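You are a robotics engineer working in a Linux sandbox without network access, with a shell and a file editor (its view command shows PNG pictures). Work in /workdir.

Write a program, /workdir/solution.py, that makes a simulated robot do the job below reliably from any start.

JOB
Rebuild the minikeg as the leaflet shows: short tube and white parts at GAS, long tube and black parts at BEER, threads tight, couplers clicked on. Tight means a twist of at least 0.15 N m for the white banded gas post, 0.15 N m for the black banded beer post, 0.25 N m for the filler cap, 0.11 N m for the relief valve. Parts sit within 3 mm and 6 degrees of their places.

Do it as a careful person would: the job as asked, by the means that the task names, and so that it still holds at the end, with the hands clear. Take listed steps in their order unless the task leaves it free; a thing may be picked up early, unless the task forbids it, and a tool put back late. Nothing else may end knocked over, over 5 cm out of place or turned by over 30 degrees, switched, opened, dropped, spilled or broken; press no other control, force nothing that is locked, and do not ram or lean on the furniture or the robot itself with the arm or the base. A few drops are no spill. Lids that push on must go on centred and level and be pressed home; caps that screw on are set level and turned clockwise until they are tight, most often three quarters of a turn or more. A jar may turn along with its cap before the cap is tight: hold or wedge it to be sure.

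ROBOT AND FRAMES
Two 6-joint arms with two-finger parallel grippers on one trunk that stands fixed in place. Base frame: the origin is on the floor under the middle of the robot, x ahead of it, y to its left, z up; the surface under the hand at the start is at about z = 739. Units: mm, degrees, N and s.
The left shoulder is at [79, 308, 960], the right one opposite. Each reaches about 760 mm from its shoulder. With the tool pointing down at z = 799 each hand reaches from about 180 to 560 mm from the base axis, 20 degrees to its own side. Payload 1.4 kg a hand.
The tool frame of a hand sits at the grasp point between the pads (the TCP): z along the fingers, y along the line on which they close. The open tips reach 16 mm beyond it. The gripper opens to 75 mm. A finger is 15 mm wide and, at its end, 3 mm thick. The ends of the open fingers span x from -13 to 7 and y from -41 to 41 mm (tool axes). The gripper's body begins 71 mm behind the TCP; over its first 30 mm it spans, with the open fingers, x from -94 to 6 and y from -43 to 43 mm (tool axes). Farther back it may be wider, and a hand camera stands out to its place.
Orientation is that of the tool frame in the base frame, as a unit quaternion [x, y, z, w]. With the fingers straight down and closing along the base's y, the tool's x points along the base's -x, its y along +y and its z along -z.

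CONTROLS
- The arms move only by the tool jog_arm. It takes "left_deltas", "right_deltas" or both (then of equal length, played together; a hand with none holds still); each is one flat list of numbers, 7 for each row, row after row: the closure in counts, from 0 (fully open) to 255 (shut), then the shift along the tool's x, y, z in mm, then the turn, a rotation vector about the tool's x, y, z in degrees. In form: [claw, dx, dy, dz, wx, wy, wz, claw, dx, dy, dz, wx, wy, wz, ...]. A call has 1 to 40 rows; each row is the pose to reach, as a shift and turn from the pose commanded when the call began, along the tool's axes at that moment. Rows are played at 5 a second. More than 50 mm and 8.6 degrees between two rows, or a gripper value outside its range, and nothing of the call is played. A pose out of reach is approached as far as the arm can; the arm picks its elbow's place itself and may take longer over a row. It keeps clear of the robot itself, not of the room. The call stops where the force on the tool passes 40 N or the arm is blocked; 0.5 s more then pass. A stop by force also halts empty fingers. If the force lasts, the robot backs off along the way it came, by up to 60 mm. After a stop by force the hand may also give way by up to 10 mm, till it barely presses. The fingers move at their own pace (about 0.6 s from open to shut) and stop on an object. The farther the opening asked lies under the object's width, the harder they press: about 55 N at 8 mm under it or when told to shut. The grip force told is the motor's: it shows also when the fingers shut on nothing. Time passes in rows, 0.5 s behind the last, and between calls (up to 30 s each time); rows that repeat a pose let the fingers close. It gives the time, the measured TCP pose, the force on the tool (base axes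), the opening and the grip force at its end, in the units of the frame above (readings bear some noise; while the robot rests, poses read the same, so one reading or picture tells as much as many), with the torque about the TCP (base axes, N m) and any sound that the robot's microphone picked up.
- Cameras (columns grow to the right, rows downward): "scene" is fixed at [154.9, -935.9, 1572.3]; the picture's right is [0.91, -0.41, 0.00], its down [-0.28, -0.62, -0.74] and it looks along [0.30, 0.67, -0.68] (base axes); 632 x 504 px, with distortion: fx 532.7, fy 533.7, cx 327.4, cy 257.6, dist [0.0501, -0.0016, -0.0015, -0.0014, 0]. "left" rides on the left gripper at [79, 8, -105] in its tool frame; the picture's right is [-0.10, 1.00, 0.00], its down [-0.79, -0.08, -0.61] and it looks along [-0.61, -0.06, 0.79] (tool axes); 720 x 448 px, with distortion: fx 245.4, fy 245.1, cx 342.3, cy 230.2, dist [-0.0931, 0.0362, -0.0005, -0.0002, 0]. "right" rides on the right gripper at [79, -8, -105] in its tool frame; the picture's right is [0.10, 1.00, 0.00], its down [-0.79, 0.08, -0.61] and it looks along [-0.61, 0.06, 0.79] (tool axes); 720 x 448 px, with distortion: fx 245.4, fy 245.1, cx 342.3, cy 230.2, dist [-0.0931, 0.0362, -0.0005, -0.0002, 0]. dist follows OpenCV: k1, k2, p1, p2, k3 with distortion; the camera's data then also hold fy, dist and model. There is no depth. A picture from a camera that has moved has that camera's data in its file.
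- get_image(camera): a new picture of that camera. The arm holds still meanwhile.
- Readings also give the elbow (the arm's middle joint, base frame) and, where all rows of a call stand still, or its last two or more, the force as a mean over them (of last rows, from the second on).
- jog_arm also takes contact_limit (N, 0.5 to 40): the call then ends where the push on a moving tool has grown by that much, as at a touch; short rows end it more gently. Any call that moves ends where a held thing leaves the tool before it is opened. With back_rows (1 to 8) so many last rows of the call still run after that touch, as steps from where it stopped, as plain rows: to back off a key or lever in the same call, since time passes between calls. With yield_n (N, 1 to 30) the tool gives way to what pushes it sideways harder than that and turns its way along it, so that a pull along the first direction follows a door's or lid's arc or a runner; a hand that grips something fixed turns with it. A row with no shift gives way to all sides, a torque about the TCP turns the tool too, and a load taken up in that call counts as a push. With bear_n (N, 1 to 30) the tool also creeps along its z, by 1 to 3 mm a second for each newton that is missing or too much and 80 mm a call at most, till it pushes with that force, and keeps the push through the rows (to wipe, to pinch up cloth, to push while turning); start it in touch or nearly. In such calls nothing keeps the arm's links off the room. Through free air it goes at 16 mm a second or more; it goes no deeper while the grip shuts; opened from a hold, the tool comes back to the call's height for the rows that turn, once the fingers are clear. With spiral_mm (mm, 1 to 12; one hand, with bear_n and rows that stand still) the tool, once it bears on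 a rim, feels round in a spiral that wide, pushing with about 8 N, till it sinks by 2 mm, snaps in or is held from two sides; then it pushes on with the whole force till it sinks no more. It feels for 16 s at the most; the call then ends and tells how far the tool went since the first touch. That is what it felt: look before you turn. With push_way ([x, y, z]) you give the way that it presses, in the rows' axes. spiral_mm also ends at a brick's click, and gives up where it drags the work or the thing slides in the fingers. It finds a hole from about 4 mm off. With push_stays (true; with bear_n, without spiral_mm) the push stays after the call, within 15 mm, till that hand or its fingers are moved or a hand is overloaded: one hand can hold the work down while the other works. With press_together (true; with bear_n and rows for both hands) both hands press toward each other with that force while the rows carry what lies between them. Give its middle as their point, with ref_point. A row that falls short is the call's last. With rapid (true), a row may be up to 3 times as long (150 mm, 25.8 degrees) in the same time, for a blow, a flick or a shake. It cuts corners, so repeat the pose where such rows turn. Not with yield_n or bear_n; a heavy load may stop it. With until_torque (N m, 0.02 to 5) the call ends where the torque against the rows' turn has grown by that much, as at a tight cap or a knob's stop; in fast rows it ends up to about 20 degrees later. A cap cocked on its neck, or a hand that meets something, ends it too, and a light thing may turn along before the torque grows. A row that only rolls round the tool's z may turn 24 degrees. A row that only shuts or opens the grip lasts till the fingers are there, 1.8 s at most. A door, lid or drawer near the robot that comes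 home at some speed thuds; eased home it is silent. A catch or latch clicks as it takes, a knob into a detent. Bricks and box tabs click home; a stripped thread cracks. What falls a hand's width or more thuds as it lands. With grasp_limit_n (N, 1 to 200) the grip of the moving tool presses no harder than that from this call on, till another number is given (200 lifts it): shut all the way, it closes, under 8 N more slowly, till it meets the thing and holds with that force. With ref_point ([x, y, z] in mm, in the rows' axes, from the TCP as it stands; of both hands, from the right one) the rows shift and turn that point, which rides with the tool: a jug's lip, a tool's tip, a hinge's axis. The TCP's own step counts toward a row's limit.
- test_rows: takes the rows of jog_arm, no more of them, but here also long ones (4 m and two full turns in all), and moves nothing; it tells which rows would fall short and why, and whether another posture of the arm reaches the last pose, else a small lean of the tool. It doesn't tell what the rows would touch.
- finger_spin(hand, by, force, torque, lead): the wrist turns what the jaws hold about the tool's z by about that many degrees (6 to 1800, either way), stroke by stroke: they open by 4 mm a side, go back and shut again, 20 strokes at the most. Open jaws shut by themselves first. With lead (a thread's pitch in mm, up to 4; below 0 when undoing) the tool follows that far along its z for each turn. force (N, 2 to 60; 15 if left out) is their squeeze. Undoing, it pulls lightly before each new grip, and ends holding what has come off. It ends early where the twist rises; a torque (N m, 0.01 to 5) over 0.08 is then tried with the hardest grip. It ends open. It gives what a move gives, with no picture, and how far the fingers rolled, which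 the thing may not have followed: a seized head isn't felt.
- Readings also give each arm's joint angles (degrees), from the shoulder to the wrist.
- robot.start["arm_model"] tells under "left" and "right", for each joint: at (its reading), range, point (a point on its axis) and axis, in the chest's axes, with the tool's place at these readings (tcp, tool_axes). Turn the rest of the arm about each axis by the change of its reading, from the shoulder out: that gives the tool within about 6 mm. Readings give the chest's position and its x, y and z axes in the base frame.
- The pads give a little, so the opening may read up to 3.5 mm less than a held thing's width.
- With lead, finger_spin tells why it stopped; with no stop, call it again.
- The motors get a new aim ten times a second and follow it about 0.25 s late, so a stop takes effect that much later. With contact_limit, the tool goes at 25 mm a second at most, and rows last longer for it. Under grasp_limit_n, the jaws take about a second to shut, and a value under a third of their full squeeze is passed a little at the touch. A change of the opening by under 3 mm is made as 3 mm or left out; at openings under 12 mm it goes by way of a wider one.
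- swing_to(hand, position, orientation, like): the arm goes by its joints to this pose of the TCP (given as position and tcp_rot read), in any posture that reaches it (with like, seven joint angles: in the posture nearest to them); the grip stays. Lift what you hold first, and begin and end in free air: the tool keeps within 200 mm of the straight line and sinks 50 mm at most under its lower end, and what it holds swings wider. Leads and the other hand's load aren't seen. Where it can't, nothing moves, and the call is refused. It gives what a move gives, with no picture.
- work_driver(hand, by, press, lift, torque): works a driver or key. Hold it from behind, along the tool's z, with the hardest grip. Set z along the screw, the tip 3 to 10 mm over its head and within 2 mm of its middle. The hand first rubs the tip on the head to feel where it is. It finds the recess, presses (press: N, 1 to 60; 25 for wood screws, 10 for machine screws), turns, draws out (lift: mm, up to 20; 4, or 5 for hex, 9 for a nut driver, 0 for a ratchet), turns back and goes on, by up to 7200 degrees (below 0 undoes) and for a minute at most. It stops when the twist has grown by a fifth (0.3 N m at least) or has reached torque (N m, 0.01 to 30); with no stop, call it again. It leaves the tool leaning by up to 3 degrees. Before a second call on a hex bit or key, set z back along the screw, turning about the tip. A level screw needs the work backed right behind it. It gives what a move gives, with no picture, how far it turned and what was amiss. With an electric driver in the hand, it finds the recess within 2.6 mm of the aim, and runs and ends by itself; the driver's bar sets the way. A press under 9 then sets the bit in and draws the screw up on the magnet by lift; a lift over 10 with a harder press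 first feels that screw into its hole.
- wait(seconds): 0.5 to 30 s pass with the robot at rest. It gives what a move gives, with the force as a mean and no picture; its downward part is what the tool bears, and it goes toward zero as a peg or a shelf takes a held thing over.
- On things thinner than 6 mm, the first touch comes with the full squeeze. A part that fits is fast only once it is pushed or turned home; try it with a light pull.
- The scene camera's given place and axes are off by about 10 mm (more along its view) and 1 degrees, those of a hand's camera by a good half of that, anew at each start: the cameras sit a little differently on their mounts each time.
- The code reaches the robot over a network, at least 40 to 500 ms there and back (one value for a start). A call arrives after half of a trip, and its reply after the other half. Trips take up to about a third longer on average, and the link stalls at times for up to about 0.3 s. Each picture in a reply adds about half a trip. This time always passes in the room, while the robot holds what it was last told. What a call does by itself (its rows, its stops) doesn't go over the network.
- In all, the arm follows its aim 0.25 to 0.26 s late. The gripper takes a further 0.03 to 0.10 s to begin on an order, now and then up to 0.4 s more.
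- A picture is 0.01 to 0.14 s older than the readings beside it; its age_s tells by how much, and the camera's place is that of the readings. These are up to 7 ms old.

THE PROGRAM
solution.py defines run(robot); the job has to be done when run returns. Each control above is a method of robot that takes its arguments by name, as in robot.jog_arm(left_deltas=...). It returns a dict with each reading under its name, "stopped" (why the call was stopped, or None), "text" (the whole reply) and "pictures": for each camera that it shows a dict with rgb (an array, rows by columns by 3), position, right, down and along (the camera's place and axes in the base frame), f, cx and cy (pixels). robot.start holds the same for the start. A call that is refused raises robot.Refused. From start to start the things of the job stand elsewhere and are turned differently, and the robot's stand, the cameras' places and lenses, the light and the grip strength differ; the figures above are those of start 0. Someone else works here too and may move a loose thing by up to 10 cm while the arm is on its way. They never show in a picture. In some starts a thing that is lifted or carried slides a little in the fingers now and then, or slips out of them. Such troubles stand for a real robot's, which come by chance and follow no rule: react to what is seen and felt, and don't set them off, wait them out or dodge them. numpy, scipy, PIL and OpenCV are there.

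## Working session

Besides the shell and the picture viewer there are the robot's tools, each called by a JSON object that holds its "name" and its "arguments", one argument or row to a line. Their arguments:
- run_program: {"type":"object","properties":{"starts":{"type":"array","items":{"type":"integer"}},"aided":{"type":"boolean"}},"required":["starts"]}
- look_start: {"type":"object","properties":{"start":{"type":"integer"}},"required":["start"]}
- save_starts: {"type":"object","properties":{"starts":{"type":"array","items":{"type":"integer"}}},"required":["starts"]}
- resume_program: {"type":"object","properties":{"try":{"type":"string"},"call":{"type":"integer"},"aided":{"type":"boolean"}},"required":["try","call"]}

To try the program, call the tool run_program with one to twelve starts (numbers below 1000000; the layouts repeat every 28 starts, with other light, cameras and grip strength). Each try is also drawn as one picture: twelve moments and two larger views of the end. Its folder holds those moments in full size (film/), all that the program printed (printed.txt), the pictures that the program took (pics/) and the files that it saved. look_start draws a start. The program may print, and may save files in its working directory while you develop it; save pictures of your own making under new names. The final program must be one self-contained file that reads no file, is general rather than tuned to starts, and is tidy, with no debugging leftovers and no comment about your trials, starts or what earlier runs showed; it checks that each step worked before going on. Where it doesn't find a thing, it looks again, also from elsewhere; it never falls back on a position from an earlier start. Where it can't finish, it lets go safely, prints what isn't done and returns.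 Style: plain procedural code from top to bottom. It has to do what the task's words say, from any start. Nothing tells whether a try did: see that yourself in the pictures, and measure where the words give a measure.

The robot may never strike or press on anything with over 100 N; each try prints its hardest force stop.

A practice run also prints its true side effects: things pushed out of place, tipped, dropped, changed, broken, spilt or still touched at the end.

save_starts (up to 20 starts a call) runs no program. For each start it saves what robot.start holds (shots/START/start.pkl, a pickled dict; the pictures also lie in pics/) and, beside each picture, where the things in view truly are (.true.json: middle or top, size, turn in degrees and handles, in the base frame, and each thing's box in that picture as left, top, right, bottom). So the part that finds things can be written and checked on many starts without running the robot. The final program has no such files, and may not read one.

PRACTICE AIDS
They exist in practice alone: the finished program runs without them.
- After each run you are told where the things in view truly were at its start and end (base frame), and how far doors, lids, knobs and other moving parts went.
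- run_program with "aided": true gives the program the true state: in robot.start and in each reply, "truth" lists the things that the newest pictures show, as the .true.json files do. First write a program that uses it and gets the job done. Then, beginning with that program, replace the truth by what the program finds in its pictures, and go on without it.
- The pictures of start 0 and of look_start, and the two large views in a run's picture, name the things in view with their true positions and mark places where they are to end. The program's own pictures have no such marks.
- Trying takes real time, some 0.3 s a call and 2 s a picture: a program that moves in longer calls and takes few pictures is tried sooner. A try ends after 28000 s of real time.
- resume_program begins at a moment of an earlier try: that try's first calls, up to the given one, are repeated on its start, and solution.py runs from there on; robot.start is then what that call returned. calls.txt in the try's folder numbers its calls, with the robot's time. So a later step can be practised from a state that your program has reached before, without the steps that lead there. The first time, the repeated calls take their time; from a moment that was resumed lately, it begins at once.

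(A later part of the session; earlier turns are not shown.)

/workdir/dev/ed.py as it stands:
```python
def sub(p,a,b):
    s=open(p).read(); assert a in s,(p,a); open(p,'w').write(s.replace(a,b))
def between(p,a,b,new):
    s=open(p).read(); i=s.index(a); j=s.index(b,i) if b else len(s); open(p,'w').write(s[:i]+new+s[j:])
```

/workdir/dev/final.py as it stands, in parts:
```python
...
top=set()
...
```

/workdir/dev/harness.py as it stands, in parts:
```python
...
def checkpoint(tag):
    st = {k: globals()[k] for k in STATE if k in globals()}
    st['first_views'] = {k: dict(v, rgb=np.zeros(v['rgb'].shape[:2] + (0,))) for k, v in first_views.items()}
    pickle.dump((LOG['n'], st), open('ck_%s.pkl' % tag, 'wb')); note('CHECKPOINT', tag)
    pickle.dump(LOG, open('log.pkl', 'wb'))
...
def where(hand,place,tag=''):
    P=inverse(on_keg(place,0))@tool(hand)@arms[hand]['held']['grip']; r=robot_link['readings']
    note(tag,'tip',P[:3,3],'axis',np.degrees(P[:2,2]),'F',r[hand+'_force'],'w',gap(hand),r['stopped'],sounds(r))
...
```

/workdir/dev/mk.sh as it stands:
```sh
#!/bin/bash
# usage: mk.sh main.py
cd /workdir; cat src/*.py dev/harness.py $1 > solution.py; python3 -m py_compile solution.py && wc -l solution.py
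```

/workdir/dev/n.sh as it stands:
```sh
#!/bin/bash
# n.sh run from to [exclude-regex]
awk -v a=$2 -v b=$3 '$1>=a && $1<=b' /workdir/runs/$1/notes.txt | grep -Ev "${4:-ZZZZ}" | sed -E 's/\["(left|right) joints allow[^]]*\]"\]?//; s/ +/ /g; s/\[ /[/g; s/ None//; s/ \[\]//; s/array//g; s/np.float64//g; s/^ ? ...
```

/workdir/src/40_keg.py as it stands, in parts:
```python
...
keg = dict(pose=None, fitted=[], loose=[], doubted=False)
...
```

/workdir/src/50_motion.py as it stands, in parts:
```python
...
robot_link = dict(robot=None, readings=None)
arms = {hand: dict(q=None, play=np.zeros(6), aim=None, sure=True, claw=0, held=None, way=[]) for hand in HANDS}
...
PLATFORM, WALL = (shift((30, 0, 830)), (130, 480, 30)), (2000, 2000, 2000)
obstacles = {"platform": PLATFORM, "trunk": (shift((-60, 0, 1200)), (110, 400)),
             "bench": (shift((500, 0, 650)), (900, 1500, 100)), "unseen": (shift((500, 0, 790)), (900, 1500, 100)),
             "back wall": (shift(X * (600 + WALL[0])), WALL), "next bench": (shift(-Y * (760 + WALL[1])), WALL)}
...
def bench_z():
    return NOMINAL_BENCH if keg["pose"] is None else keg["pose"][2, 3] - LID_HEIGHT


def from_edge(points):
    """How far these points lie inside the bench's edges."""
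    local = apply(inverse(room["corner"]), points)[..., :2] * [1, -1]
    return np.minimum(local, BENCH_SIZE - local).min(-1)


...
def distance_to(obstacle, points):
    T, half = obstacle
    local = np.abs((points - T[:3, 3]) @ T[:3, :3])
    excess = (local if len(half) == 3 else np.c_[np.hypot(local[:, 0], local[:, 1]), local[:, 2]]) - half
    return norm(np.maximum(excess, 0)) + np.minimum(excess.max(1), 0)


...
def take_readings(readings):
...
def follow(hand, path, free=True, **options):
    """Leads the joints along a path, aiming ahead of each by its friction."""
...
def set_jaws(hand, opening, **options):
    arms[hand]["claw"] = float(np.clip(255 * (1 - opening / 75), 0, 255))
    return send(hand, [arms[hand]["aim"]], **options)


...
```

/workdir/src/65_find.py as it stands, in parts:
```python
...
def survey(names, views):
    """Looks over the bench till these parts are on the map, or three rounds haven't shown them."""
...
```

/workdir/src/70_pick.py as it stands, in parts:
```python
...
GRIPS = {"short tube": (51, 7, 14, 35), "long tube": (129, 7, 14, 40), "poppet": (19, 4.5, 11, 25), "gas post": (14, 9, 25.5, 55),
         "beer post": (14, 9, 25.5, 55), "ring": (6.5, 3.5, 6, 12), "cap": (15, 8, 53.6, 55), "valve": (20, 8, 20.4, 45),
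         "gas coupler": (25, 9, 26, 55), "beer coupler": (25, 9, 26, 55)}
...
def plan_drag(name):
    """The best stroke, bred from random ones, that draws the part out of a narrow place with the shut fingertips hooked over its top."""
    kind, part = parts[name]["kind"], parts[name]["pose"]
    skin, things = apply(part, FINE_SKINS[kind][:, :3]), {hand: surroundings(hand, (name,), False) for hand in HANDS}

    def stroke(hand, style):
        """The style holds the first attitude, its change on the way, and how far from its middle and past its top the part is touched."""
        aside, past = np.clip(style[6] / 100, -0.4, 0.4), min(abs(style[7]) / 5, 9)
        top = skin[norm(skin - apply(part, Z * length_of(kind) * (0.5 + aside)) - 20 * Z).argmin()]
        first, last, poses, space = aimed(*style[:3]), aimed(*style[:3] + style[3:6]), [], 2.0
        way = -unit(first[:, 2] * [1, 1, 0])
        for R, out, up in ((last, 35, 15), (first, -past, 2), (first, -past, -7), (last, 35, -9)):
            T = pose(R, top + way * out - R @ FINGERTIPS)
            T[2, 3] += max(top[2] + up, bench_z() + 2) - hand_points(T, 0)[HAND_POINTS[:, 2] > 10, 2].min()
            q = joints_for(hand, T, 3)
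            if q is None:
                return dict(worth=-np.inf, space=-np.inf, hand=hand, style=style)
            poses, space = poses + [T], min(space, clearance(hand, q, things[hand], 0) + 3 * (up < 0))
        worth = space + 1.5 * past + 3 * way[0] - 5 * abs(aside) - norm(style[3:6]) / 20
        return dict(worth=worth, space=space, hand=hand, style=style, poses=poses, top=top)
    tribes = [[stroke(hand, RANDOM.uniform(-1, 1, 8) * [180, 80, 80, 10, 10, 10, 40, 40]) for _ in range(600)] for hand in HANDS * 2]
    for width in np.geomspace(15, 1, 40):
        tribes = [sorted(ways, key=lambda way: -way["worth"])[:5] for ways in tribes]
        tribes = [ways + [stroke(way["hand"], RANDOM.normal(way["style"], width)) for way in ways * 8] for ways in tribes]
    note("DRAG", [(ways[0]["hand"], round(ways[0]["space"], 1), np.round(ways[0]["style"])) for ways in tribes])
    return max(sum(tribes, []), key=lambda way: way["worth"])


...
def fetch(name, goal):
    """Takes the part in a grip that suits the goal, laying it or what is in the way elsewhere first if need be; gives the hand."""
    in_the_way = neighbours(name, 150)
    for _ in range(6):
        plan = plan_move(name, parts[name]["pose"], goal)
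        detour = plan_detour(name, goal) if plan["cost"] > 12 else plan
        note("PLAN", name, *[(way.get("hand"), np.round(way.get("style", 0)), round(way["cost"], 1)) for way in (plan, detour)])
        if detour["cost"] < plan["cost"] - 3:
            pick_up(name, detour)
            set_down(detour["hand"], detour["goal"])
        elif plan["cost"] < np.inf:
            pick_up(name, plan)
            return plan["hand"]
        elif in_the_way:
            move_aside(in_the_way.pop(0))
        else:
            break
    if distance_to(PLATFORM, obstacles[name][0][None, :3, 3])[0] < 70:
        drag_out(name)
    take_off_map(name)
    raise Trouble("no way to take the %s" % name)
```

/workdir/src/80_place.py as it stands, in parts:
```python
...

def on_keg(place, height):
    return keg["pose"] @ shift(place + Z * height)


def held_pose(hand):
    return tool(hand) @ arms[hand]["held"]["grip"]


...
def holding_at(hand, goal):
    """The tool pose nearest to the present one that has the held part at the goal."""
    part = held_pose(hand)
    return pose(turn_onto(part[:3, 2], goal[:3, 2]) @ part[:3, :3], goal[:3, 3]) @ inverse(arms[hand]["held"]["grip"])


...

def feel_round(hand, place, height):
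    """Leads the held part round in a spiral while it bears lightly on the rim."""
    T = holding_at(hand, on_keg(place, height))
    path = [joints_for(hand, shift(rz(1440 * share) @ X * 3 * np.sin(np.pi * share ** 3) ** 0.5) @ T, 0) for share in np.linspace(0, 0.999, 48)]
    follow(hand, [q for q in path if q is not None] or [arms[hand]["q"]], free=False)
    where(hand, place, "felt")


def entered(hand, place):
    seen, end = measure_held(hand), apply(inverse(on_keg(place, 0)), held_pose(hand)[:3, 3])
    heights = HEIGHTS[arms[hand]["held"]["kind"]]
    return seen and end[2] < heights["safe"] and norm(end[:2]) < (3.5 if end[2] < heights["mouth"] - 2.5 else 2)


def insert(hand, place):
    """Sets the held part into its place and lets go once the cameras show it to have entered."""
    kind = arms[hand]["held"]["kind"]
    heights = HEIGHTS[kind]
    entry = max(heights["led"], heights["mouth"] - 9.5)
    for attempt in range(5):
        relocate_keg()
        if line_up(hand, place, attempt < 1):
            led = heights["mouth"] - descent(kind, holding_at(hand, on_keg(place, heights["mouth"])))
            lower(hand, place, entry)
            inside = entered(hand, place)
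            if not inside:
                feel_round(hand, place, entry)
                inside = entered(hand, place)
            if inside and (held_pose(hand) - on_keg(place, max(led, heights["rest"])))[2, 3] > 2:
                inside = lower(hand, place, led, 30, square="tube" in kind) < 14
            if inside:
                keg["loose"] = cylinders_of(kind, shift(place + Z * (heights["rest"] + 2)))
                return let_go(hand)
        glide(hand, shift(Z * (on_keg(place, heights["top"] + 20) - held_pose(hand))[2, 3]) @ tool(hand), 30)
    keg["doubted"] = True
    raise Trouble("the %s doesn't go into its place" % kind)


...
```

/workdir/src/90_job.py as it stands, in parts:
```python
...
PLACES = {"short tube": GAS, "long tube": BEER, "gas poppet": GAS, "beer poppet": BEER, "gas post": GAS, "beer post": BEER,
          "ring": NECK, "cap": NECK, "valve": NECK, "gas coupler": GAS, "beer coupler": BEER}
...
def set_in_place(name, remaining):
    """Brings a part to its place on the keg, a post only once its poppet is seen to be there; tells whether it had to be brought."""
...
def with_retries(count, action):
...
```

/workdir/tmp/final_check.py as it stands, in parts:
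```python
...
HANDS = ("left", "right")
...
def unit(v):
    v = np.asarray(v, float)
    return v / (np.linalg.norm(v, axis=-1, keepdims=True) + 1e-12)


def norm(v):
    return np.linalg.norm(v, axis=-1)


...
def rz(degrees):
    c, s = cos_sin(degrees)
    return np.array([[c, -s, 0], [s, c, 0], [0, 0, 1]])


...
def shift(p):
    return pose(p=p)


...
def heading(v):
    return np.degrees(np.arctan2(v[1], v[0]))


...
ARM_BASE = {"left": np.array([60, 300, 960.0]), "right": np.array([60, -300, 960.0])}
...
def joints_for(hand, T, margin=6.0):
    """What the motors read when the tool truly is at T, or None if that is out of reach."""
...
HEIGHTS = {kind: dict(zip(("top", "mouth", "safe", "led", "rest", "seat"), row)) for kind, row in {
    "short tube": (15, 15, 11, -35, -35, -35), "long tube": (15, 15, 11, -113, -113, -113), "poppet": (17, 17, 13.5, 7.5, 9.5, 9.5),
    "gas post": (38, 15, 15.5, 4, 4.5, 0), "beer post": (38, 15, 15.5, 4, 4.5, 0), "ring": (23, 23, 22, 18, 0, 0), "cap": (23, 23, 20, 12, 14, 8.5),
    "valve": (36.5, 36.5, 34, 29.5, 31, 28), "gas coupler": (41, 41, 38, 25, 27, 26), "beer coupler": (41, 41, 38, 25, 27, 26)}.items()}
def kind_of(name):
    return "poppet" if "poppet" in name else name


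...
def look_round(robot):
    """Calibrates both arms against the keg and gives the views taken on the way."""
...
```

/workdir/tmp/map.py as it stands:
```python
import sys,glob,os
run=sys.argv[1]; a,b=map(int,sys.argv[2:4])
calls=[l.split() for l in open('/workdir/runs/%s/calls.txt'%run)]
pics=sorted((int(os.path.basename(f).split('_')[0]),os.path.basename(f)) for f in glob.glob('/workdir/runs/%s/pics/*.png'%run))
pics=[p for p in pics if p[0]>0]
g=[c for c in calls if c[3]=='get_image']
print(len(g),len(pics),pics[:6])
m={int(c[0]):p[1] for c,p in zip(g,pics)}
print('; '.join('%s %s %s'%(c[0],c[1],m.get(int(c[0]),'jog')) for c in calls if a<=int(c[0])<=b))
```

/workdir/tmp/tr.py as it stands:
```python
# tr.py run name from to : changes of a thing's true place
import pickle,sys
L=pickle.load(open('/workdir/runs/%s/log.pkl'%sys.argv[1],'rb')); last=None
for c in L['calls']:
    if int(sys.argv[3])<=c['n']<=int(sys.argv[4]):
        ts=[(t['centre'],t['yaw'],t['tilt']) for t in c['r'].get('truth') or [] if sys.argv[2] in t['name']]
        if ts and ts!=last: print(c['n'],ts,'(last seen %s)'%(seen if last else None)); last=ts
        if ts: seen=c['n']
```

{"name": "resume_program", "arguments": {
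  "try": "071_start409",
  "call": 561,
  "aided": true
}}

```text
start 409: the program ran to its end; ended at 1129 s after 54 calls; force stops 0; side effects: kh relief is still touched; picture: runs/080_start409/film.png
truly, at the start (base frame, mm): minikeg middle [465.0, 16.0, 807.0], turned -74.0 degrees; short gas tube middle [609.0, 22.0, 757.0], turned -99.0 degrees; poppet valve middle [313.0, 258.0, 744.0], turned 17.0 degrees; long beer tube middle [572.0, 246.0, 802.0], turned -77.0 degrees; poppet valve middle [304.0, 68.0, 744.0], turned 74.0 degrees; sealing ring middle [292.0, -134.0, 735.0], turned -29.0 degrees; white banded gas post middle [557.0, 370.0, 743.0], turned -84.0 degrees; gas coupler middle [542.0, -248.0, 744.0], turned -25.0 degrees; black banded beer post middle [350.0, 151.0, 743.0], turned -69.0 degrees; beer coupler middle [635.0, -308.0, 744.0], turned 104.0 degrees; filler cap middle [480.0, -468.0, 745.0], turned 51.0 degrees; relief valve middle [507.0, -118.0, 741.0], turned 162.0 degrees; parts block middle [427.0, 207.0, 740.0], turned -86.0 degrees; tube rack middle [579.0, 215.0, 749.0], turned -77.0 degrees
truly, at the end (base frame, mm): minikeg middle [467.0, 18.0, 807.0], turned -73.0 degrees; poppet valve middle [427.0, 55.0, 883.0], turned 140.0 degrees; sealing ring middle [501.0, 28.0, 865.0], turned 15.0 degrees; white banded gas post middle [426.0, 55.0, 882.0], turned 86.0 degrees; gas coupler middle [542.0, -248.0, 744.0], turned -25.0 degrees; black banded beer post middle [454.0, -36.0, 882.0], turned -101.0 degrees; beer coupler middle [635.0, -308.0, 744.0], turned 104.0 degrees; filler cap middle [501.0, 28.0, 883.0], turned 116.0 degrees; relief valve middle [501.0, 25.0, 912.0], turned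 -49.0 degrees; parts block middle [427.0, 207.0, 740.0], turned -86.0 degrees; tube rack middle [579.0, 215.0, 749.0], turned -77.0 degrees; leaflet middle [810.0, -251.0, 863.0], turned -86.0 degrees
0 [0.2 0.6] ([0, 0, 32], 2) ([0, 0, 24], 0) -> 
1 [ 0.2 -0.9] ([-1, -1, 32], 1) ([-1, -1, 28], 1) -> (([0, 0, 24], 0), [6.9, -0.3, 2.4])
3 [-0.4  0.4] ([-2, -1, 32], 1) ([-1, -1, 27], 1) -> (([0, 0, 24], 0), [10.5, 0.0, 0.1])
4 [0.3 0.2] ([-1, -1, 33], 1) ([0, -1, 27], 1) -> (([0, 0, 24], 0), [0.0, 0.9, 0.5])
5 [0.  0.4] ([-1, -1, 33], 1) ([-1, -1, 27], 1) -> (([0, 0, 24], 0), [7.5, 0.2, 0.8])
6 [-0.5 -0.1] ([-1, -3, 32], 1) ([0, -3, 29], 2) -> 
8 [ 0.  -0.2] ([0, -2, 32], 1) ([0, -3, 29], 1) -> 
9 [-0.5 -0.2] ([-1, -2, 34], 1) ([-1, -2, 29], 1) -> 
10 [ 0.  -0.2] ([-1, -3, 34], 1) ([0, -3, 29], 1) -> 
cpu 1 real 199 calls 54 MB 89
```

```bash
cd /workdir && cp -r src tmp/src_bak11 && cat dev/ed.py && cat dev/final.py && grep -n "safe" src/*.py && sed -n '/^def relocate_keg/,/^def sight_worth/p' src/60_survey.py && grep -c "felt" runs/06[58]*/notes.txt runs/05*/notes.txt | grep -v ":0" | tr '\n' ' '
```

```text
def sub(p,a,b):
    s=open(p).read(); assert a in s,(p,a); open(p,'w').write(s.replace(a,b))
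def between(p,a,b,new):
    s=open(p).read(); i=s.index(a); j=s.index(b,i) if b else len(s); open(p,'w').write(s[:i]+new+s[j:])
import ast, glob, re, sys
src=''.join(open(f).read() for f in sorted(glob.glob('/workdir/src/*.py')))
DEV={'note','peek','where','versus','checkpoint','check_map'}
tree=ast.parse(src); drop=set()
for n in ast.walk(tree):
    if isinstance(n,ast.Expr) and isinstance(n.value,ast.Call) and getattr(n.value.func,'id',None) in DEV: drop|=set(range(n.lineno,n.end_lineno+1))
lines=[l for i,l in enumerate(src.split('\n'),1) if i not in drop and '"ALL" in globals()' not in l]
out='\n'.join(lines)
out=re.sub(r'\n+(# -{20})',r'\n\n\n\1',out)
open(sys.argv[1] if len(sys.argv)>1 else '/workdir/solution.py','w').write(out)
tree=ast.parse(out)
loads={n.id for n in ast.walk(tree) if isinstance(n,ast.Name) and isinstance(n.ctx,ast.Load)}
import builtins
top=set()
for n in tree.body:
    if isinstance(n,(ast.FunctionDef,ast.ClassDef)): top.add(n.name)
    elif isinstance(n,(ast.Import,ast.ImportFrom)): top|={a.asname or a.name for a in n.names}
    else: top|={m.id for t in getattr(n,'targets',[]) for m in ast.walk(t) if isinstance(m,ast.Name)}
print('unused top:',top-loads-{'run'})
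for f in [n for n in tree.body if isinstance(n,ast.FunctionDef)]:
    st={n.id for n in ast.walk(f) if isinstance(n,ast.Name) and isinstance(n.ctx,ast.Store)}|{a.arg for a in ast.walk(f) if isinstance(a,ast.arg)}|{n.name for n in ast.walk(f) if isinstance(n,(ast.ExceptHandler,ast.FunctionDef)) and n.name and n is not f}
    ld={n.id for n in ast.walk(f) if isinstance(n,ast.Name) and isinstance(n.ctx,ast.Load)}
    if st-ld-{'_'}: print('unused in',f.name,st-ld-{'_'})
    if ld-st-top-set(dir(builtins)): print('UNDEFINED in',f.name,ld-st-top-set(dir(builtins)))
print(len(out.split('\n')),'lines; longest',max(map(len,lines)))
src/35_parts.py:36:# where it is safe to let go, how far it is led down, where it comes to rest, and where it sits when it is fast.
src/35_parts.py:37:HEIGHTS = {kind: dict(zip(("top", "mouth", "safe", "led", "rest", "seat"), row)) for kind, row in {
src/80_place.py:137:    return seen and end[2] < heights["safe"] and norm(end[:2]) < (3.5 if end[2] < heights["mouth"] - 2.5 else 2)
def relocate_keg():
    """Finds the keg anew with the free hands if there are signs that it has moved."""
    guess, steps = keg["pose"], []
    for hand in [hand for hand in HANDS if keg["doubted"] and not arms[hand]["held"]] * 4:
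        park(OTHER[hand])
        set_jaws(hand, 75)
        obstacles["unseen"] = (shift((500, 0, bench_z() + 45)), (900, 1500, 100))
        views = views_from(hand, viewpoints(hand, guess[:3, 3], (250, 330), 2, (-25, 20)))
        del obstacles["unseen"]
        for view in views:
            fit = max(fit_keg(view, guess, [15, 15, 4, 1, 1, 8], (20, 8, 3, 2)), search_keg(view, guess[2, 3]), key=lambda fit: fit["match"])
            if keg_seen(fit):
                guess = fit["pose"]
                steps.append(to_step(inverse(keg["pose"]) @ guess))
        if len(steps) >= 4:
            note("RELOCATE", np.median(steps, axis=0))
            keg.update(pose=keg["pose"] @ from_step(np.median(steps, axis=0) * [1, 1, 0, 0, 0, 1]), doubted=False)
            return


def sight_worth(view, points, uv):
runs/065_start232/notes.txt:1 runs/065_start233/notes.txt:1 runs/065_start235/notes.txt:1 runs/065_start236/notes.txt:1 runs/065_start237/notes.txt:2 runs/068_start309/notes.txt:1 runs/068_start311/notes.txt:1 runs/051_start208/notes.txt:1 runs/052_start209/notes.txt:1 runs/052_start212/notes.txt:3 runs/052_start213/notes.txt:2 runs/052_start216/notes.txt:4 runs/052_start66/notes.txt:1 runs/055_start217/notes.txt:1 runs/055_start218/notes.txt:1 runs/057_start206/notes.txt:2 runs/057_start225/notes.txt:3 runs/057_start227/notes.txt:1 runs/057_start228/notes.txt:1 runs/057_start229/notes.txt:2 runs/057_start242/notes.txt:4 runs/057_start248/notes.txt:5 
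```

```bash
cd /workdir && python3 dev/final.py >/dev/null; dev/n.sh 055_start224 209 218 "anchor|held fit|box"; grep -h "versus poppet end" runs/0[567]*/notes.txt | sed 's/\[ */[/g; s/ *\]/]/g' | awk '{z=$8+0; if (z<16 && z>7) printf "%.1f\n", int(z*2)/2}' | sort -n | uniq -c | tr -s ' \n' ' '; echo; echo before release:; for f in runs/0[567]*/notes.txt; do grep -E "lower 7 tip|felt|versus poppet end" $f | grep -A1 -E "lower 7|felt" | grep "versus poppet"; done | sed 's/\[ */[/g; s/ *\]/]/g' | awk '{z=$8+0; if (z<18) printf "%.1f\n", z}' | sort -n | tr '\n' ' '; echo; grep -h "felt" runs/0[56]*/notes.txt -B6 | grep -E "lower|felt" | sed -E 's/ +/ /g; s/axis.*//' | cut -c1-50 | paste - - | head -40
```

```text
211 lower 7 tip [-0.63 -0.03 10.78] axis [0.24 -0.72] F [0.3, -0.3, 2.0] w 9.60
213 versus poppet end [48.11 -28.88 10.98] tilt 1/0 err [-0.34 -0.41 -0.52]
217 inspect poppet -24/9.6 -24/9.7
 2 7.5 2 8.0 12 8.5 146 9.0 54 9.5 16 10.0 5 10.5 1 11.0 1 11.5 1 12.0 1 12.5 
before release:
7.5 7.9 8.3 8.6 8.7 8.7 8.8 8.8 8.8 9.0 9.0 9.0 9.0 9.1 9.1 9.1 9.1 9.1 9.1 9.1 9.2 9.2 9.2 9.2 9.2 9.2 9.2 9.2 9.2 9.3 9.3 9.3 9.3 9.3 9.3 9.3 9.4 9.4 9.4 9.4 9.4 9.4 9.4 9.4 9.4 9.4 9.4 9.4 9.4 9.4 9.5 9.5 9.5 9.5 9.5 9.5 9.5 9.5 9.5 9.6 9.6 9.6 9.6 9.6 9.6 9.6 9.6 9.6 9.7 9.7 9.7 9.7 9.8 9.8 9.8 9.9 9.9 10.0 10.0 10.0 10.0 10.0 10.1 10.1 10.1 10.2 10.2 10.3 10.4 10.4 10.5 10.6 10.7 11.0 11.1 11.9 12.1 12.7 16.1 16.2 
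 847 1769.5 lower 31 tip [-0.62 -0.64 38.24] 	 851 1782.4 felt tip [ 0.03 -1.28 33.78] 
 628 1360.1 lower 29 tip [-0.49 -0.1 34.25] 	 632 1374.7 felt tip [-1.35 -0.55 34.7 ] 
 214 378.3 lower 7 tip [ 1.14 -1.18 9.64] 	 218 390.7 felt tip [ 0.72 -1.5 10.26] 
 239 426.1 lower 7 tip [ 0.23 -0.04 10.98] 	 243 438.5 felt tip [ 1.94 -0.1 10.24] 
 624 1136.4 lower 29 tip [ 0.95 0. 34.9 ] 	 628 1149.2 felt tip [ 0.78 0.08 33.03] 
 604 1244.2 lower 29 tip [ 0.88 -0.22 34.09] 	 608 1258.5 felt tip [-0.23 0.9 34.98] 
 627 1294.0 lower 29 tip [ 0.34 1.27 34.14] 	 631 1308.4 felt tip [ 0.24 0.59 34.2 ] 
 161 405.7 lower 7 tip [ 1.63 0.82 14.77] 	 165 418.6 felt tip [ 2.56 2.13 17.21] 
 742 1713.8 lower 29 tip [-1.58 0.7 35.34] 	 746 1727.9 felt tip [-2.16 2.34 35.55] 
 762 1759.7 lower 29 tip [-1.06 0.95 34.85] 	 766 1773.8 felt tip [-1.91 1.33 35.23] 
 783 1806.1 lower 29 tip [-0.62 1.53 34.11] 	 787 1820.2 felt tip [-0.45 -0.33 31.05] 
 796 1745.8 lower 31 tip [-1.37 -1.14 37.52] 	 800 1759.2 felt tip [-0.05 -1.04 31.47] 
 808 1441.6 lower 31 tip [-0.4 1.59 39.23] 	 812 1454.0 felt tip [-0.07 2.1 31.94] 
 635 1434.3 lower 31 tip [-1.07 -0. 38.75] 	 639 1448.0 felt tip [ 1.07 -0.85 32.28] 
 330 751.6 lower 5 tip [-0.13 -0.75 17.24] 	 334 765.2 felt tip [-1.56 -0.72 18.22] 
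 355 802.1 lower 5 tip [ 0.22 -0.25 13.13] 	 359 815.7 felt tip [-1.58 -1.24 16.64] 
 353 801.3 lower 5 tip [-0.28 -0.55 10.04] 	 357 813.8 felt tip [ 0.15 -0.8 11.01] 
 455 1018.4 lower 5 tip [ 0.08 -0.15 7.88] 	 459 1030.9 felt tip [-1.08 -0.41 9.69] 
 907 1901.5 lower 31 tip [ 0.55 0.89 37.54] 	 911 1914.6 felt tip [ 1.05 0.79 31.73] 
 375 828.0 lower 5 tip [-1.27 0.52 11.3 ] 	 379 841.0 felt tip [-0.41 -0.5 8.46] 
 237 512.4 lower 5 tip [ 0.79 0.03 12.86] 	 241 525.4 felt tip [-0.43 -0.92 13.43] 
 237 533.7 lower 5 tip [-0.07 -0.27 13.28] 	 241 547.3 felt tip [-2.22 -0.74 16.84] 
 422 969.9 lower 5 tip [-0.61 0.2 8.19] 	 426 983.5 felt tip [-0.48 -0.35 5.7 ] 
 233 398.4 lower 5 tip [ 0.37 -0.04 7.28] 	 237 410.6 felt tip [1.17 1.08 7.52] 
 345 657.8 lower 5 tip [ 0.14 -0.32 16.92] 	 349 669.9 felt tip [ 3.22 0.35 17.97] 
 373 721.7 lower 5 tip [ 2.71 -0. 20.49] 	 377 733.8 felt tip [ 5.33 1.67 22.39] 
 393 777.9 lower 5 tip [ 0.2 0.02 15.37] 	 397 790.0 felt tip [ 1.79 -1.05 15.95] 
 226 485.1 lower 5 tip [-0.25 -0.07 7.1 ] 	 230 498.4 felt tip [ 1.41 -0.29 4.8 ] 
 331 724.0 lower 5 tip [-0.16 -0.45 7.79] 	 335 737.4 felt tip [-0.27 -0.5 5.51] 
 552 1334.8 lower 18 tip [ 0.22 0.27 21.28] 	 556 1348.7 felt tip [ 0.72 2. 18.71] 
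 591 1437.2 lower 13 tip [-1.24 -0.62 27.45] 	 595 1450.6 felt tip [-1.6 -1.59 28.63] 
 615 1510.5 lower 13 tip [-1.26 -1.92 27.05] 	 619 1523.8 felt tip [-0.48 -2.45 22.51] 
 738 1402.5 lower 31 tip [ 2.35 2.36 41.44] 	 742 1414.7 felt tip [ 2.75 2.63 43.79] 
 613 1228.5 lower 31 tip [ 0.82 -0.03 39.16] 	 617 1241.0 felt tip [ 0.68 0.67 34.35] 
 195 336.0 lower 7 tip [0.2 0.08 9.81] 	 199 348.6 felt tip [ 0.79 1.02 10.07] 
 692 1428.8 lower 31 tip [-0.13 -1.12 38.74] 	 696 1441.8 felt tip [ 1.1 -1.38 32.03] 
 132 268.8 lower 5 tip [ 5.8 3.76 14.24] 	 136 281.1 felt tip [ 6.62 4.85 14.98] 
 725 1384.3 lower 31 tip [-0.4 0.91 38.6 ] 	 729 1396.7 felt tip [ 0.01 -0.09 32.61] 
 825 1776.9 lower 31 tip [ 0.12 0.69 38.4 ] 	 829 1790.5 felt tip [-0.24 0.92 29.82] 
 630 1231.3 lower 29 tip [-0.32 -1.39 34.63] 	 634 1244.1 felt tip [-0.52 -0.53 32.86] 
```

```bash
cd /workdir && cat > tmp/e.py <<'E'
import sys; sys.path.insert(0,'dev')
from ed import *
P='src/80_place.py'
between(P,'def feel_round','def entered','''def sway(hand, T, offsets):
    path = [joints_for(hand, shift(offset) @ T, 0) for offset in offsets]
    follow(hand, [q for q in path if q is not None] or [arms[hand]["q"]], free=False)


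def feel_round(hand, place, height):
    """Leads the held part round in a spiral while it bears lightly on the rim."""
    spiral = [rz(1440 * share) @ X * 3 * np.sin(np.pi * share ** 3) ** 0.5 for share in np.linspace(0, 0.999, 48)]
    sway(hand, holding_at(hand, on_keg(place, height)), spiral)
    where(hand, place, "felt")


def held_up(hand, place):
    kind = arms[hand]["held"]["kind"]
    return kind in SUNK and held_pose(hand)[2, 3] > on_keg(place, SUNK[kind])[2, 3]


def work_in(hand, place):
    """Works a part that is held up inside its place to and fro, as far as its grip will bear, till it sinks."""
    kind = arms[hand]["held"]["kind"]
    goal = on_keg(place, HEIGHTS[kind]["led"])
    T, inward = holding_at(hand, goal), heading((goal - held_pose(hand))[:3, 3])
    for turn in (0, 90, 45, 135, 180, 270):
        if held_up(hand, place):
            sway(hand, T, np.outer(np.sin(np.linspace(0, 2 * np.pi, 11)), rz(inward + turn) @ X * GRIPS[kind][3] / 5.5))
            where(hand, place, "worked")


''')
sub(P,'''            if inside and (held_pose(hand) - on_keg''','''            if inside and held_up(hand, place):
                work_in(hand, place)
                inside = entered(hand, place) and (attempt > 1 or not held_up(hand, place))
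            if inside and (held_pose(hand) - on_keg''')
sub(P,'''def on_keg(place, height):''','''# These light parts may jump out of their places if they are let go above this height.
SUNK = {"poppet": 10.7, "valve": 31.6}


def on_keg(place, height):''')
P='src/70_pick.py'
sub(P,'that draws the part out of a narrow place with the shut fingertips hooked over its top."""','that draws the part out of a narrow or far place with the shut fingertips hooked over it."""')
sub(P,'''for hand in HANDS}

    def stroke''','''for hand in HANDS}
    homeward = unit(np.r_[np.clip(part[:2, 3], (400, -300), (400, 300)) - part[:2, 3], 0])

    def stroke''')
sub(P,'3 * way[0]','3 * way @ homeward')
sub(P,'''    if distance_to(PLATFORM, obstacles[name][0][None, :3, 3])[0] < 70:
''','''    spot = obstacles[name][0][:3, 3]
    if distance_to(PLATFORM, spot[None])[0] < 70 or from_edge(spot) < 70 or min(norm(spot - ARM_BASE[hand]) for hand in HANDS) > 680:
''')
E
python3 tmp/e.py && python3 dev/final.py; head -8 src/80_place.py; sed -n '/^def find_keg/,/^def relocate_keg/p;/^def look_round/,$p' src/60_survey.py; sed -n '/^def rebuild/,$p' src/90_job.py; python3 tmp/map.py 071_start402 315 370
```

```text
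unused top: set()
unused in note_fingers {'eye'}
unused in edge_ways {'shown'}
unused in find_furniture {'shown'}
unused in run {'attempt'}
2474 lines; longest 148

# ---------------------------------------------------------------- lining up over the keg

# These light parts may jump out of their places if they are let go above this height.
SUNK = {"poppet": 10.7, "valve": 31.6}


def on_keg(place, height):
def find_keg(views):
    """Finds the keg in these views, or else by looking from other places."""
    lid = bench_z() + LID_HEIGHT
    for attempt in range(12):
        for view in views:
            fit = search_keg(view, lid)
            if keg_seen(fit):
                return pose(rz(heading(fit["pose"][:3, 0])), np.r_[fit["pose"][:2, 3], lid])
        hand = HANDS[attempt % 2]
        park(OTHER[hand])
        target = np.array([RANDOM.uniform(250, 500), RANDOM.uniform(-200, 100), lid])
        views = views_from(hand, viewpoints(hand, target, (280, 380), 1)) + [look("scene")]
    raise Trouble("the keg isn't to be seen")


def sight_keg(view):
    """Adds what a view shows of the keg to the calibration, though the camera may look many degrees aside; tells whether it could."""
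    swings = sorted(corners(range(-12, 13, 4), range(-12, 13, 4), [0]), key=norm)
    guesses = [view["camera"] @ from_step(np.r_[0, 0, 0, swing]) @ inverse(view["camera"]) @ keg["pose"] for swing in swings]
    for guess in guesses[:1] + [search_keg(view, keg["pose"][2, 3])["pose"]] + guesses[1:]:
        fit = fit_keg(view, guess, [15, 15, 15, 4, 4, 4], (20, 8, 3, 2))
        if keg_seen(fit):
            note_keg(view, fit_keg(view, fit["pose"], [15, 15, 15, 4, 4, 4], (8, 3, 2)))
            calibrate()
            return True
    return False


def calibrate_hand(hand):
    """Looks at the keg in postures that differ as much as they can."""
    park(OTHER[hand])
    views, visited, good = [], [arms[hand]["q"]], 0
    for _ in range(14):
        obstacles["leeway"] = (keg["pose"], np.array([KEG_RADIUS, NECK_HEIGHT]) + 25 / (1 + good) ** 2)
        choices = viewpoints(hand, keg["pose"][:3, 3], (190, 300), 40)
        visited.append(max(choices, key=lambda q: norm((q - visited) * [2, 1, 1, 1, 1.5, 0.5]).min() - 0.1 * np.abs(q - visited[-1]).max()))
        for view in views_from(hand, visited[-1:]):
            views.append(view)
            if len(views) < 5:
                note_fingers(view)
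            good += sight_keg(view)
        if good == 7:
            return views
    raise Trouble("the %s camera doesn't make out the keg" % hand)


def relocate_keg():
def look_round(robot):
    """Calibrates both arms against the keg and gives the views taken on the way."""
    robot_link["robot"] = robot
    take_readings(robot.start)
    obstacles["left wall"] = (shift(Y * (max(500, hand_points(tool("left"), 75)[:, 1].max()) + WALL[1])), WALL)
    for hand in HANDS:
        unfold(hand)
    for name in HANDS + ("scene",):
        first_views[name] = look(name)
    for hand in HANDS:
        note_fingers(first_views[hand])
    keg["pose"] = find_keg([first_views[name] for name in ("scene",) + HANDS])
    views = calibrate_hand("right") + calibrate_hand("left")
    del obstacles["leeway"]
    views = [dict(place_view(view), cylinders=keg_cylinders(keg["pose"])) for view in views]
    obstacles["bench"] = (shift((500, 0, bench_z() - 100)), (900, 1500, 100))
    for hand in HANDS:
        learn_tints(hand, views)
    return views
def rebuild(remaining):
    while remaining:
        with_retries(9, lambda attempt: fit_next(remaining, attempt))
        name = remaining.pop(0)
        keg.update(fitted=keg["fitted"] + [(kind_of(name), PLACES[name], HEIGHTS[kind_of(name)]["seat"])], loose=[])
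        checkpoint(name)


def run(robot):
    remaining = list(PLACES)
    try:
        views = look_round(robot)
        with_retries(3, lambda attempt: survey(remaining, views))
        views.clear()
        checkpoint("survey")
        check_map()
        rebuild(remaining)
    except Exception as trouble:
        note("GIVE UP", traceback.format_exc())
        print("Giving up:", trouble)
    try:
        clear_hands()
    except Trouble as trouble:
        print("The hands aren't parked:", trouble)
    print("Not done: " + ", ".join(remaining) if remaining else "The keg is rebuilt.")
456 456 [(1, '001_left.png'), (2, '002_right.png'), (3, '003_scene.png'), (7, '007_right.png'), (9, '009_right.png'), (12, '012_right.png')]
315 674.8 356_right.png; 316 679.5 jog; 317 684.0 jog; 318 684.3 359_left.png; 319 684.7 360_right.png; 320 689.4 jog; 321 693.6 jog; 322 693.9 363_left.png; 323 694.2 364_right.png; 324 698.7 jog; 325 702.3 jog; 326 702.5 367_left.png; 327 704.8 jog; 328 705.1 369_left.png; 329 709.0 jog; 330 709.3 371_left.png; 331 713.0 jog; 332 715.9 jog; 333 716.1 375_right.png; 334 718.4 jog; 335 718.7 377_right.png; 336 720.6 jog; 337 720.8 379_right.png; 338 747.6 jog; 339 750.8 jog; 340 751.1 383_left.png; 341 753.9 jog; 342 754.1 385_left.png; 343 756.4 jog; 344 756.6 387_left.png; 345 758.5 jog; 346 758.7 389_left.png; 347 761.6 jog; 348 761.9 391_left.png; 349 763.7 jog; 350 764.0 393_left.png; 351 766.3 jog; 352 766.5 395_left.png; 353 769.4 jog; 354 769.7 397_left.png; 355 772.1 jog; 356 775.3 jog; 357 775.5 400_right.png; 358 777.6 jog; 359 777.8 402_right.png; 360 780.3 jog; 361 780.5 404_right.png; 362 783.0 jog; 363 783.3 406_right.png; 364 786.4 jog; 365 786.6 408_right.png; 366 789.1 jog; 367 789.3 410_right.png; 368 791.4 jog; 369 791.6 413_right.png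; 370 793.5 jog
```

```bash
cd /workdir && cat > tmp/e.py <<'E'
import sys; sys.path.insert(0,'dev')
from ed import *
P='src/70_pick.py'
sub(P,'''    if distance_to(PLATFORM, spot[None])[0] < 70 or from_edge(spot) < 70 or min(norm(spot - ARM_BASE[hand]) for hand in HANDS) > 680:
''','''    narrow, far = min(distance_to(PLATFORM, spot[None])[0], from_edge(spot)) < 70, all(norm(spot - ARM_BASE[hand]) > 680 for hand in HANDS)
    if (narrow or far) and spot[2] < bench_z() + 23:
''')
E
python3 tmp/e.py && cat > dev/m22.py <<'E'
def main(robot):
    robot_link['robot']=robot; take_readings(robot.start)
    for h in HANDS: arms[h]['sure']=False; set_jaws(h,75)
    robot.start=robot_link['readings']
    remaining=list(PLACES)
    keg['fitted']=[(kind_of(n),PLACES[n],HEIGHTS[kind_of(n)]['seat']) for n in remaining[:4]]
    remaining=remaining[4:]
    views=look_round(robot); survey(remaining,views); checkpoint('survey')
    with_retries(5, lambda attempt: set_in_place(remaining[0], remaining))
E
dev/mk.sh dev/m22.py
```

```text
2618 solution.py
```

{"name": "resume_program", "arguments": {
  "try": "071_start402",
  "call": 338,
  "aided": true
}}

```text
start 402: the program ran to its end; ended at 2179 s after 607 calls; force stops 0; side effects: none; picture: runs/081_start402/film.png
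truly, at the start (base frame, mm): minikeg middle [414.0, -147.0, 812.0], turned 162.0 degrees; short gas tube middle [563.0, 1.0, 762.0], turned -124.0 degrees; poppet valve middle [393.0, -1.0, 749.0], turned -98.0 degrees; long beer tube middle [445.0, 134.0, 807.0], turned -97.0 degrees; poppet valve middle [159.0, -70.0, 749.0], turned -22.0 degrees; sealing ring middle [184.0, -393.0, 740.0], turned -26.0 degrees; white banded gas post middle [245.0, 54.0, 748.0], turned 0.0 degrees; gas coupler middle [349.0, -378.0, 749.0], turned -20.0 degrees; black banded beer post middle [153.0, -130.0, 748.0], turned 115.0 degrees; beer coupler middle [441.0, -433.0, 749.0], turned -164.0 degrees; filler cap middle [249.0, -196.0, 750.0], turned 117.0 degrees; relief valve middle [310.0, 115.0, 746.0], turned -124.0 degrees; parts block middle [355.0, 102.0, 745.0], turned -96.0 degrees; tube rack middle [442.0, 102.0, 754.0], turned -97.0 degrees; leaflet middle [627.0, -483.0, 868.0], turned -96.0 degrees
truly, at the end (base frame, mm): minikeg middle [414.0, -147.0, 812.0], turned 162.0 degrees; long beer tube middle [377.0, -107.0, 817.0], turned -129.0 degrees; poppet valve middle [377.0, -107.0, 888.0], turned 159.0 degrees; sealing ring middle [184.0, -393.0, 740.0], turned -26.0 degrees; white banded gas post middle [468.0, -135.0, 891.0], turned 121.0 degrees; gas coupler middle [349.0, -378.0, 749.0], turned -20.0 degrees; black banded beer post middle [153.0, -130.0, 748.0], turned 115.0 degrees; beer coupler middle [441.0, -433.0, 749.0], turned -164.0 degrees; filler cap middle [249.0, -196.0, 750.0], turned 117.0 degrees; relief valve middle [310.0, 115.0, 746.0], turned -124.0 degrees; tube rack middle [442.0, 102.0, 754.0], turned -97.0 degrees; parts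 block middle [355.0, 102.0, 745.0], turned -96.0 degrees; leaflet middle [627.0, -483.0, 868.0], turned -96.0 degrees
Setback: no way to take the gas post
Setback: the fingers missed the gas post
Setback: out of reach for the right arm
Setback: the gas post isn't where it was
cpu 553 real 1634 calls 607 MB 499
```

```bash
cd /workdir && python3 dev/final.py >/dev/null; dev/n.sh 081_start402 0 700 "anchor|held fit|box|inspect|sweep|calib|FOUND|found|keg|guess" | grep -E "PLAN|DRAG|drag|TROUBLE|pick|grasp|lower" | head -50; python3 tmp/tr.py 081_start402 "gas post" 0 520 | cut -c1-70 | head -20
```

```text
71 PLAN gas post (None, np.int64(0), inf) (None, np.int64(0), inf)
71 DRAG [('left', -inf, ([-71., 3., -17., 8., -7., -5., -12., -4.])), ('right', 2.0, ([-42., 45., -39., -0., 0., 0., -0., 67.])), 
75 pick fit gas post 42.87 [1. -1.54 -0.54 0. -0.37 0.56]
79 drag [0.61 1.98 2.15] [-16.5, -4.4, 3.3]
81 drag [3.7 1.52 3.19] [6.3, 1.5, -2.1]
83 drag [-1.22 -0.99 -6.69] [1.4, -0.7, -2.2]
84 TROUBLE no way to take the gas post
183 PLAN gas post (None, np.int64(0), inf) ('right', ([139., -35., 7., 1., -5., -0.]), (12.9))
187 pick fit gas post 39.65 [2.29 -0.02 -1.91 0. -1.04 3.62]
190 pick fit gas post 27.46 [1.07 -1.47 -0.44 0. 0.03 0.11]
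192 pick miss 0.65
193 at grasp [-0.28 -0.74 0.04 -0.24 -0.24 -0.15] width 31.10
195 TROUBLE the fingers missed the gas post
348 PLAN gas post (None, np.int64(0), inf) ('right', ([140., -16., -2., -2., -1., -4.]), (13.1))
352 pick fit gas post 22.85 [3.63 -0.51 -0.94 0. -2.71 1.32]
355 pick fit gas post 30.57 [2.58 -0.35 -0.66 -0. 1.42 -0.4 ]
355 TROUBLE out of reach for the right arm
362 PLAN gas post (None, np.int64(0), inf) ('right', ([138., -2., 1., 0., -0., -1.]), (13.1))
366 pick fit gas post 29.67 [1.27 0.25 -0.26 0. -0.68 -0.4 ]
369 pick fit gas post 47.93 [0.47 0.1 -0.62 -0. 0.9 0.13]
373 pick miss 1.20
374 at grasp [-1.33 -0.38 -0.56 0.2 -0.17 0.03] width 24.40
380 PLAN gas post ('left', ([64]), (13.1)) ('left', ([73., -4., 2., -1., 0., -0.]), (6.2))
384 pick fit gas post 10.44 [4.68 -23.36 -0.15 0. -1.49 19.82]
384 TROUBLE the gas post isn't where it was
488 PLAN gas post ('left', ([58]), (13.5)) ('left', ([-58., -3., 1., -1., 0., -1.]), (6.1))
491 pick fit gas post 58.08 [-1.68 -1.04 -1.3 -0. 9.55 -4.13]
494 pick fit gas post 61.27 [-1.03 -1.27 -0.51 -0. -0.08 0.32]
497 pick miss 0.37
498 at grasp [-0.23 -0.2 -0.34 0.27 0.18 -0.14] width 24.10
504 PLAN gas post ('right', ([-48, 0]), (6.1)) ('right', ([-48, 0]), (6.1))
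508 pick fit gas post 55.68 [0.34 -0.51 -1.76 0. 10.14 1.34]
511 pick fit gas post 60.47 [-2.46 0.36 -0.66 0. -0.1 0.08]
514 pick miss 1.09
515 at grasp [0.77 -0.8 0.31 -0.33 0. 0.21] width 24.10
531 lower 5 tip [-0.05 -0.57 15.78] axis [0.06 -0.5 ] F [0.4, 0.3, 5.2] w 23.90 ['head pan, tilt: [-24.5, 63.5]']
553 lower 5 tip [-1.11 -0.54 16.38] axis [0.76 -0.13] F [1.4, -0.2, 4.2] w 23.90 ['head pan, tilt: [-24.5, 63.5]']
576 lower 5 tip [0.01 -0.43 17.83] axis [0.23 0.49] F [-0.4, -1.2, 6.0] w 23.90 ['head pan, tilt: [-24.5, 63.5]']
599 lower 5 tip [-0.03 -0.13 13.37] axis [1.82 -0.37] F [-3.0, 0.2, 4.6] w 23.90 ['head pan, tilt: [-24.5, 63.5]']
602 lower 4 tip [-0.5 -0.29 13.88] axis [1.66 0.51] F [0.0, -0.5, 4.3] w 23.90 ['head pan, tilt: [-24.5, 63.5]']
1 [([751.0, -119.0, 748.0], -50.0, 90)] (last seen None)
81 [([734.0, -112.0, 748.0], -49.0, 90)] (last seen 80)
83 [([733.0, -111.0, 748.0], -47.0, 90)] (last seen 82)
193 [([733.0, -112.0, 748.0], -47.0, 90)] (last seen 192)
374 [([732.0, -111.0, 748.0], -49.0, 90)] (last seen 373)
375 [([695.0, -128.0, 763.0], -50.0, 92)] (last seen 374)
376 [([341.0, 251.0, 776.0], 9.0, 92)] (last seen 375)
377 [([337.0, 287.0, 755.0], 9.0, 92)] (last seen 376)
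378 [([337.0, 288.0, 749.0], 9.0, 91)] (last seen 377)
379 [([330.0, 286.0, 748.0], 10.0, 90)] (last seen 378)
380 [([351.0, 297.0, 748.0], -119.0, 100)] (last seen 379)
381 [([352.0, 297.0, 748.0], -120.0, 100)] (last seen 380)
498 [([352.0, 297.0, 748.0], -121.0, 99)] (last seen 497)
499 [([340.0, 317.0, 786.0], -122.0, 99)] (last seen 498)
500 [([524.0, 0.0, 788.0], -70.0, 95)] (last seen 499)
501 [([542.0, 0.0, 754.0], -68.0, 95)] (last seen 500)
502 [([542.0, 0.0, 748.0], -69.0, 95)] (last seen 501)
503 [([541.0, 1.0, 748.0], -61.0, 100)] (last seen 502)
515 [([541.0, 2.0, 748.0], -61.0, 100)] (last seen 514)
516 [([508.0, -5.0, 773.0], -63.0, 99)] (last seen 515)
```

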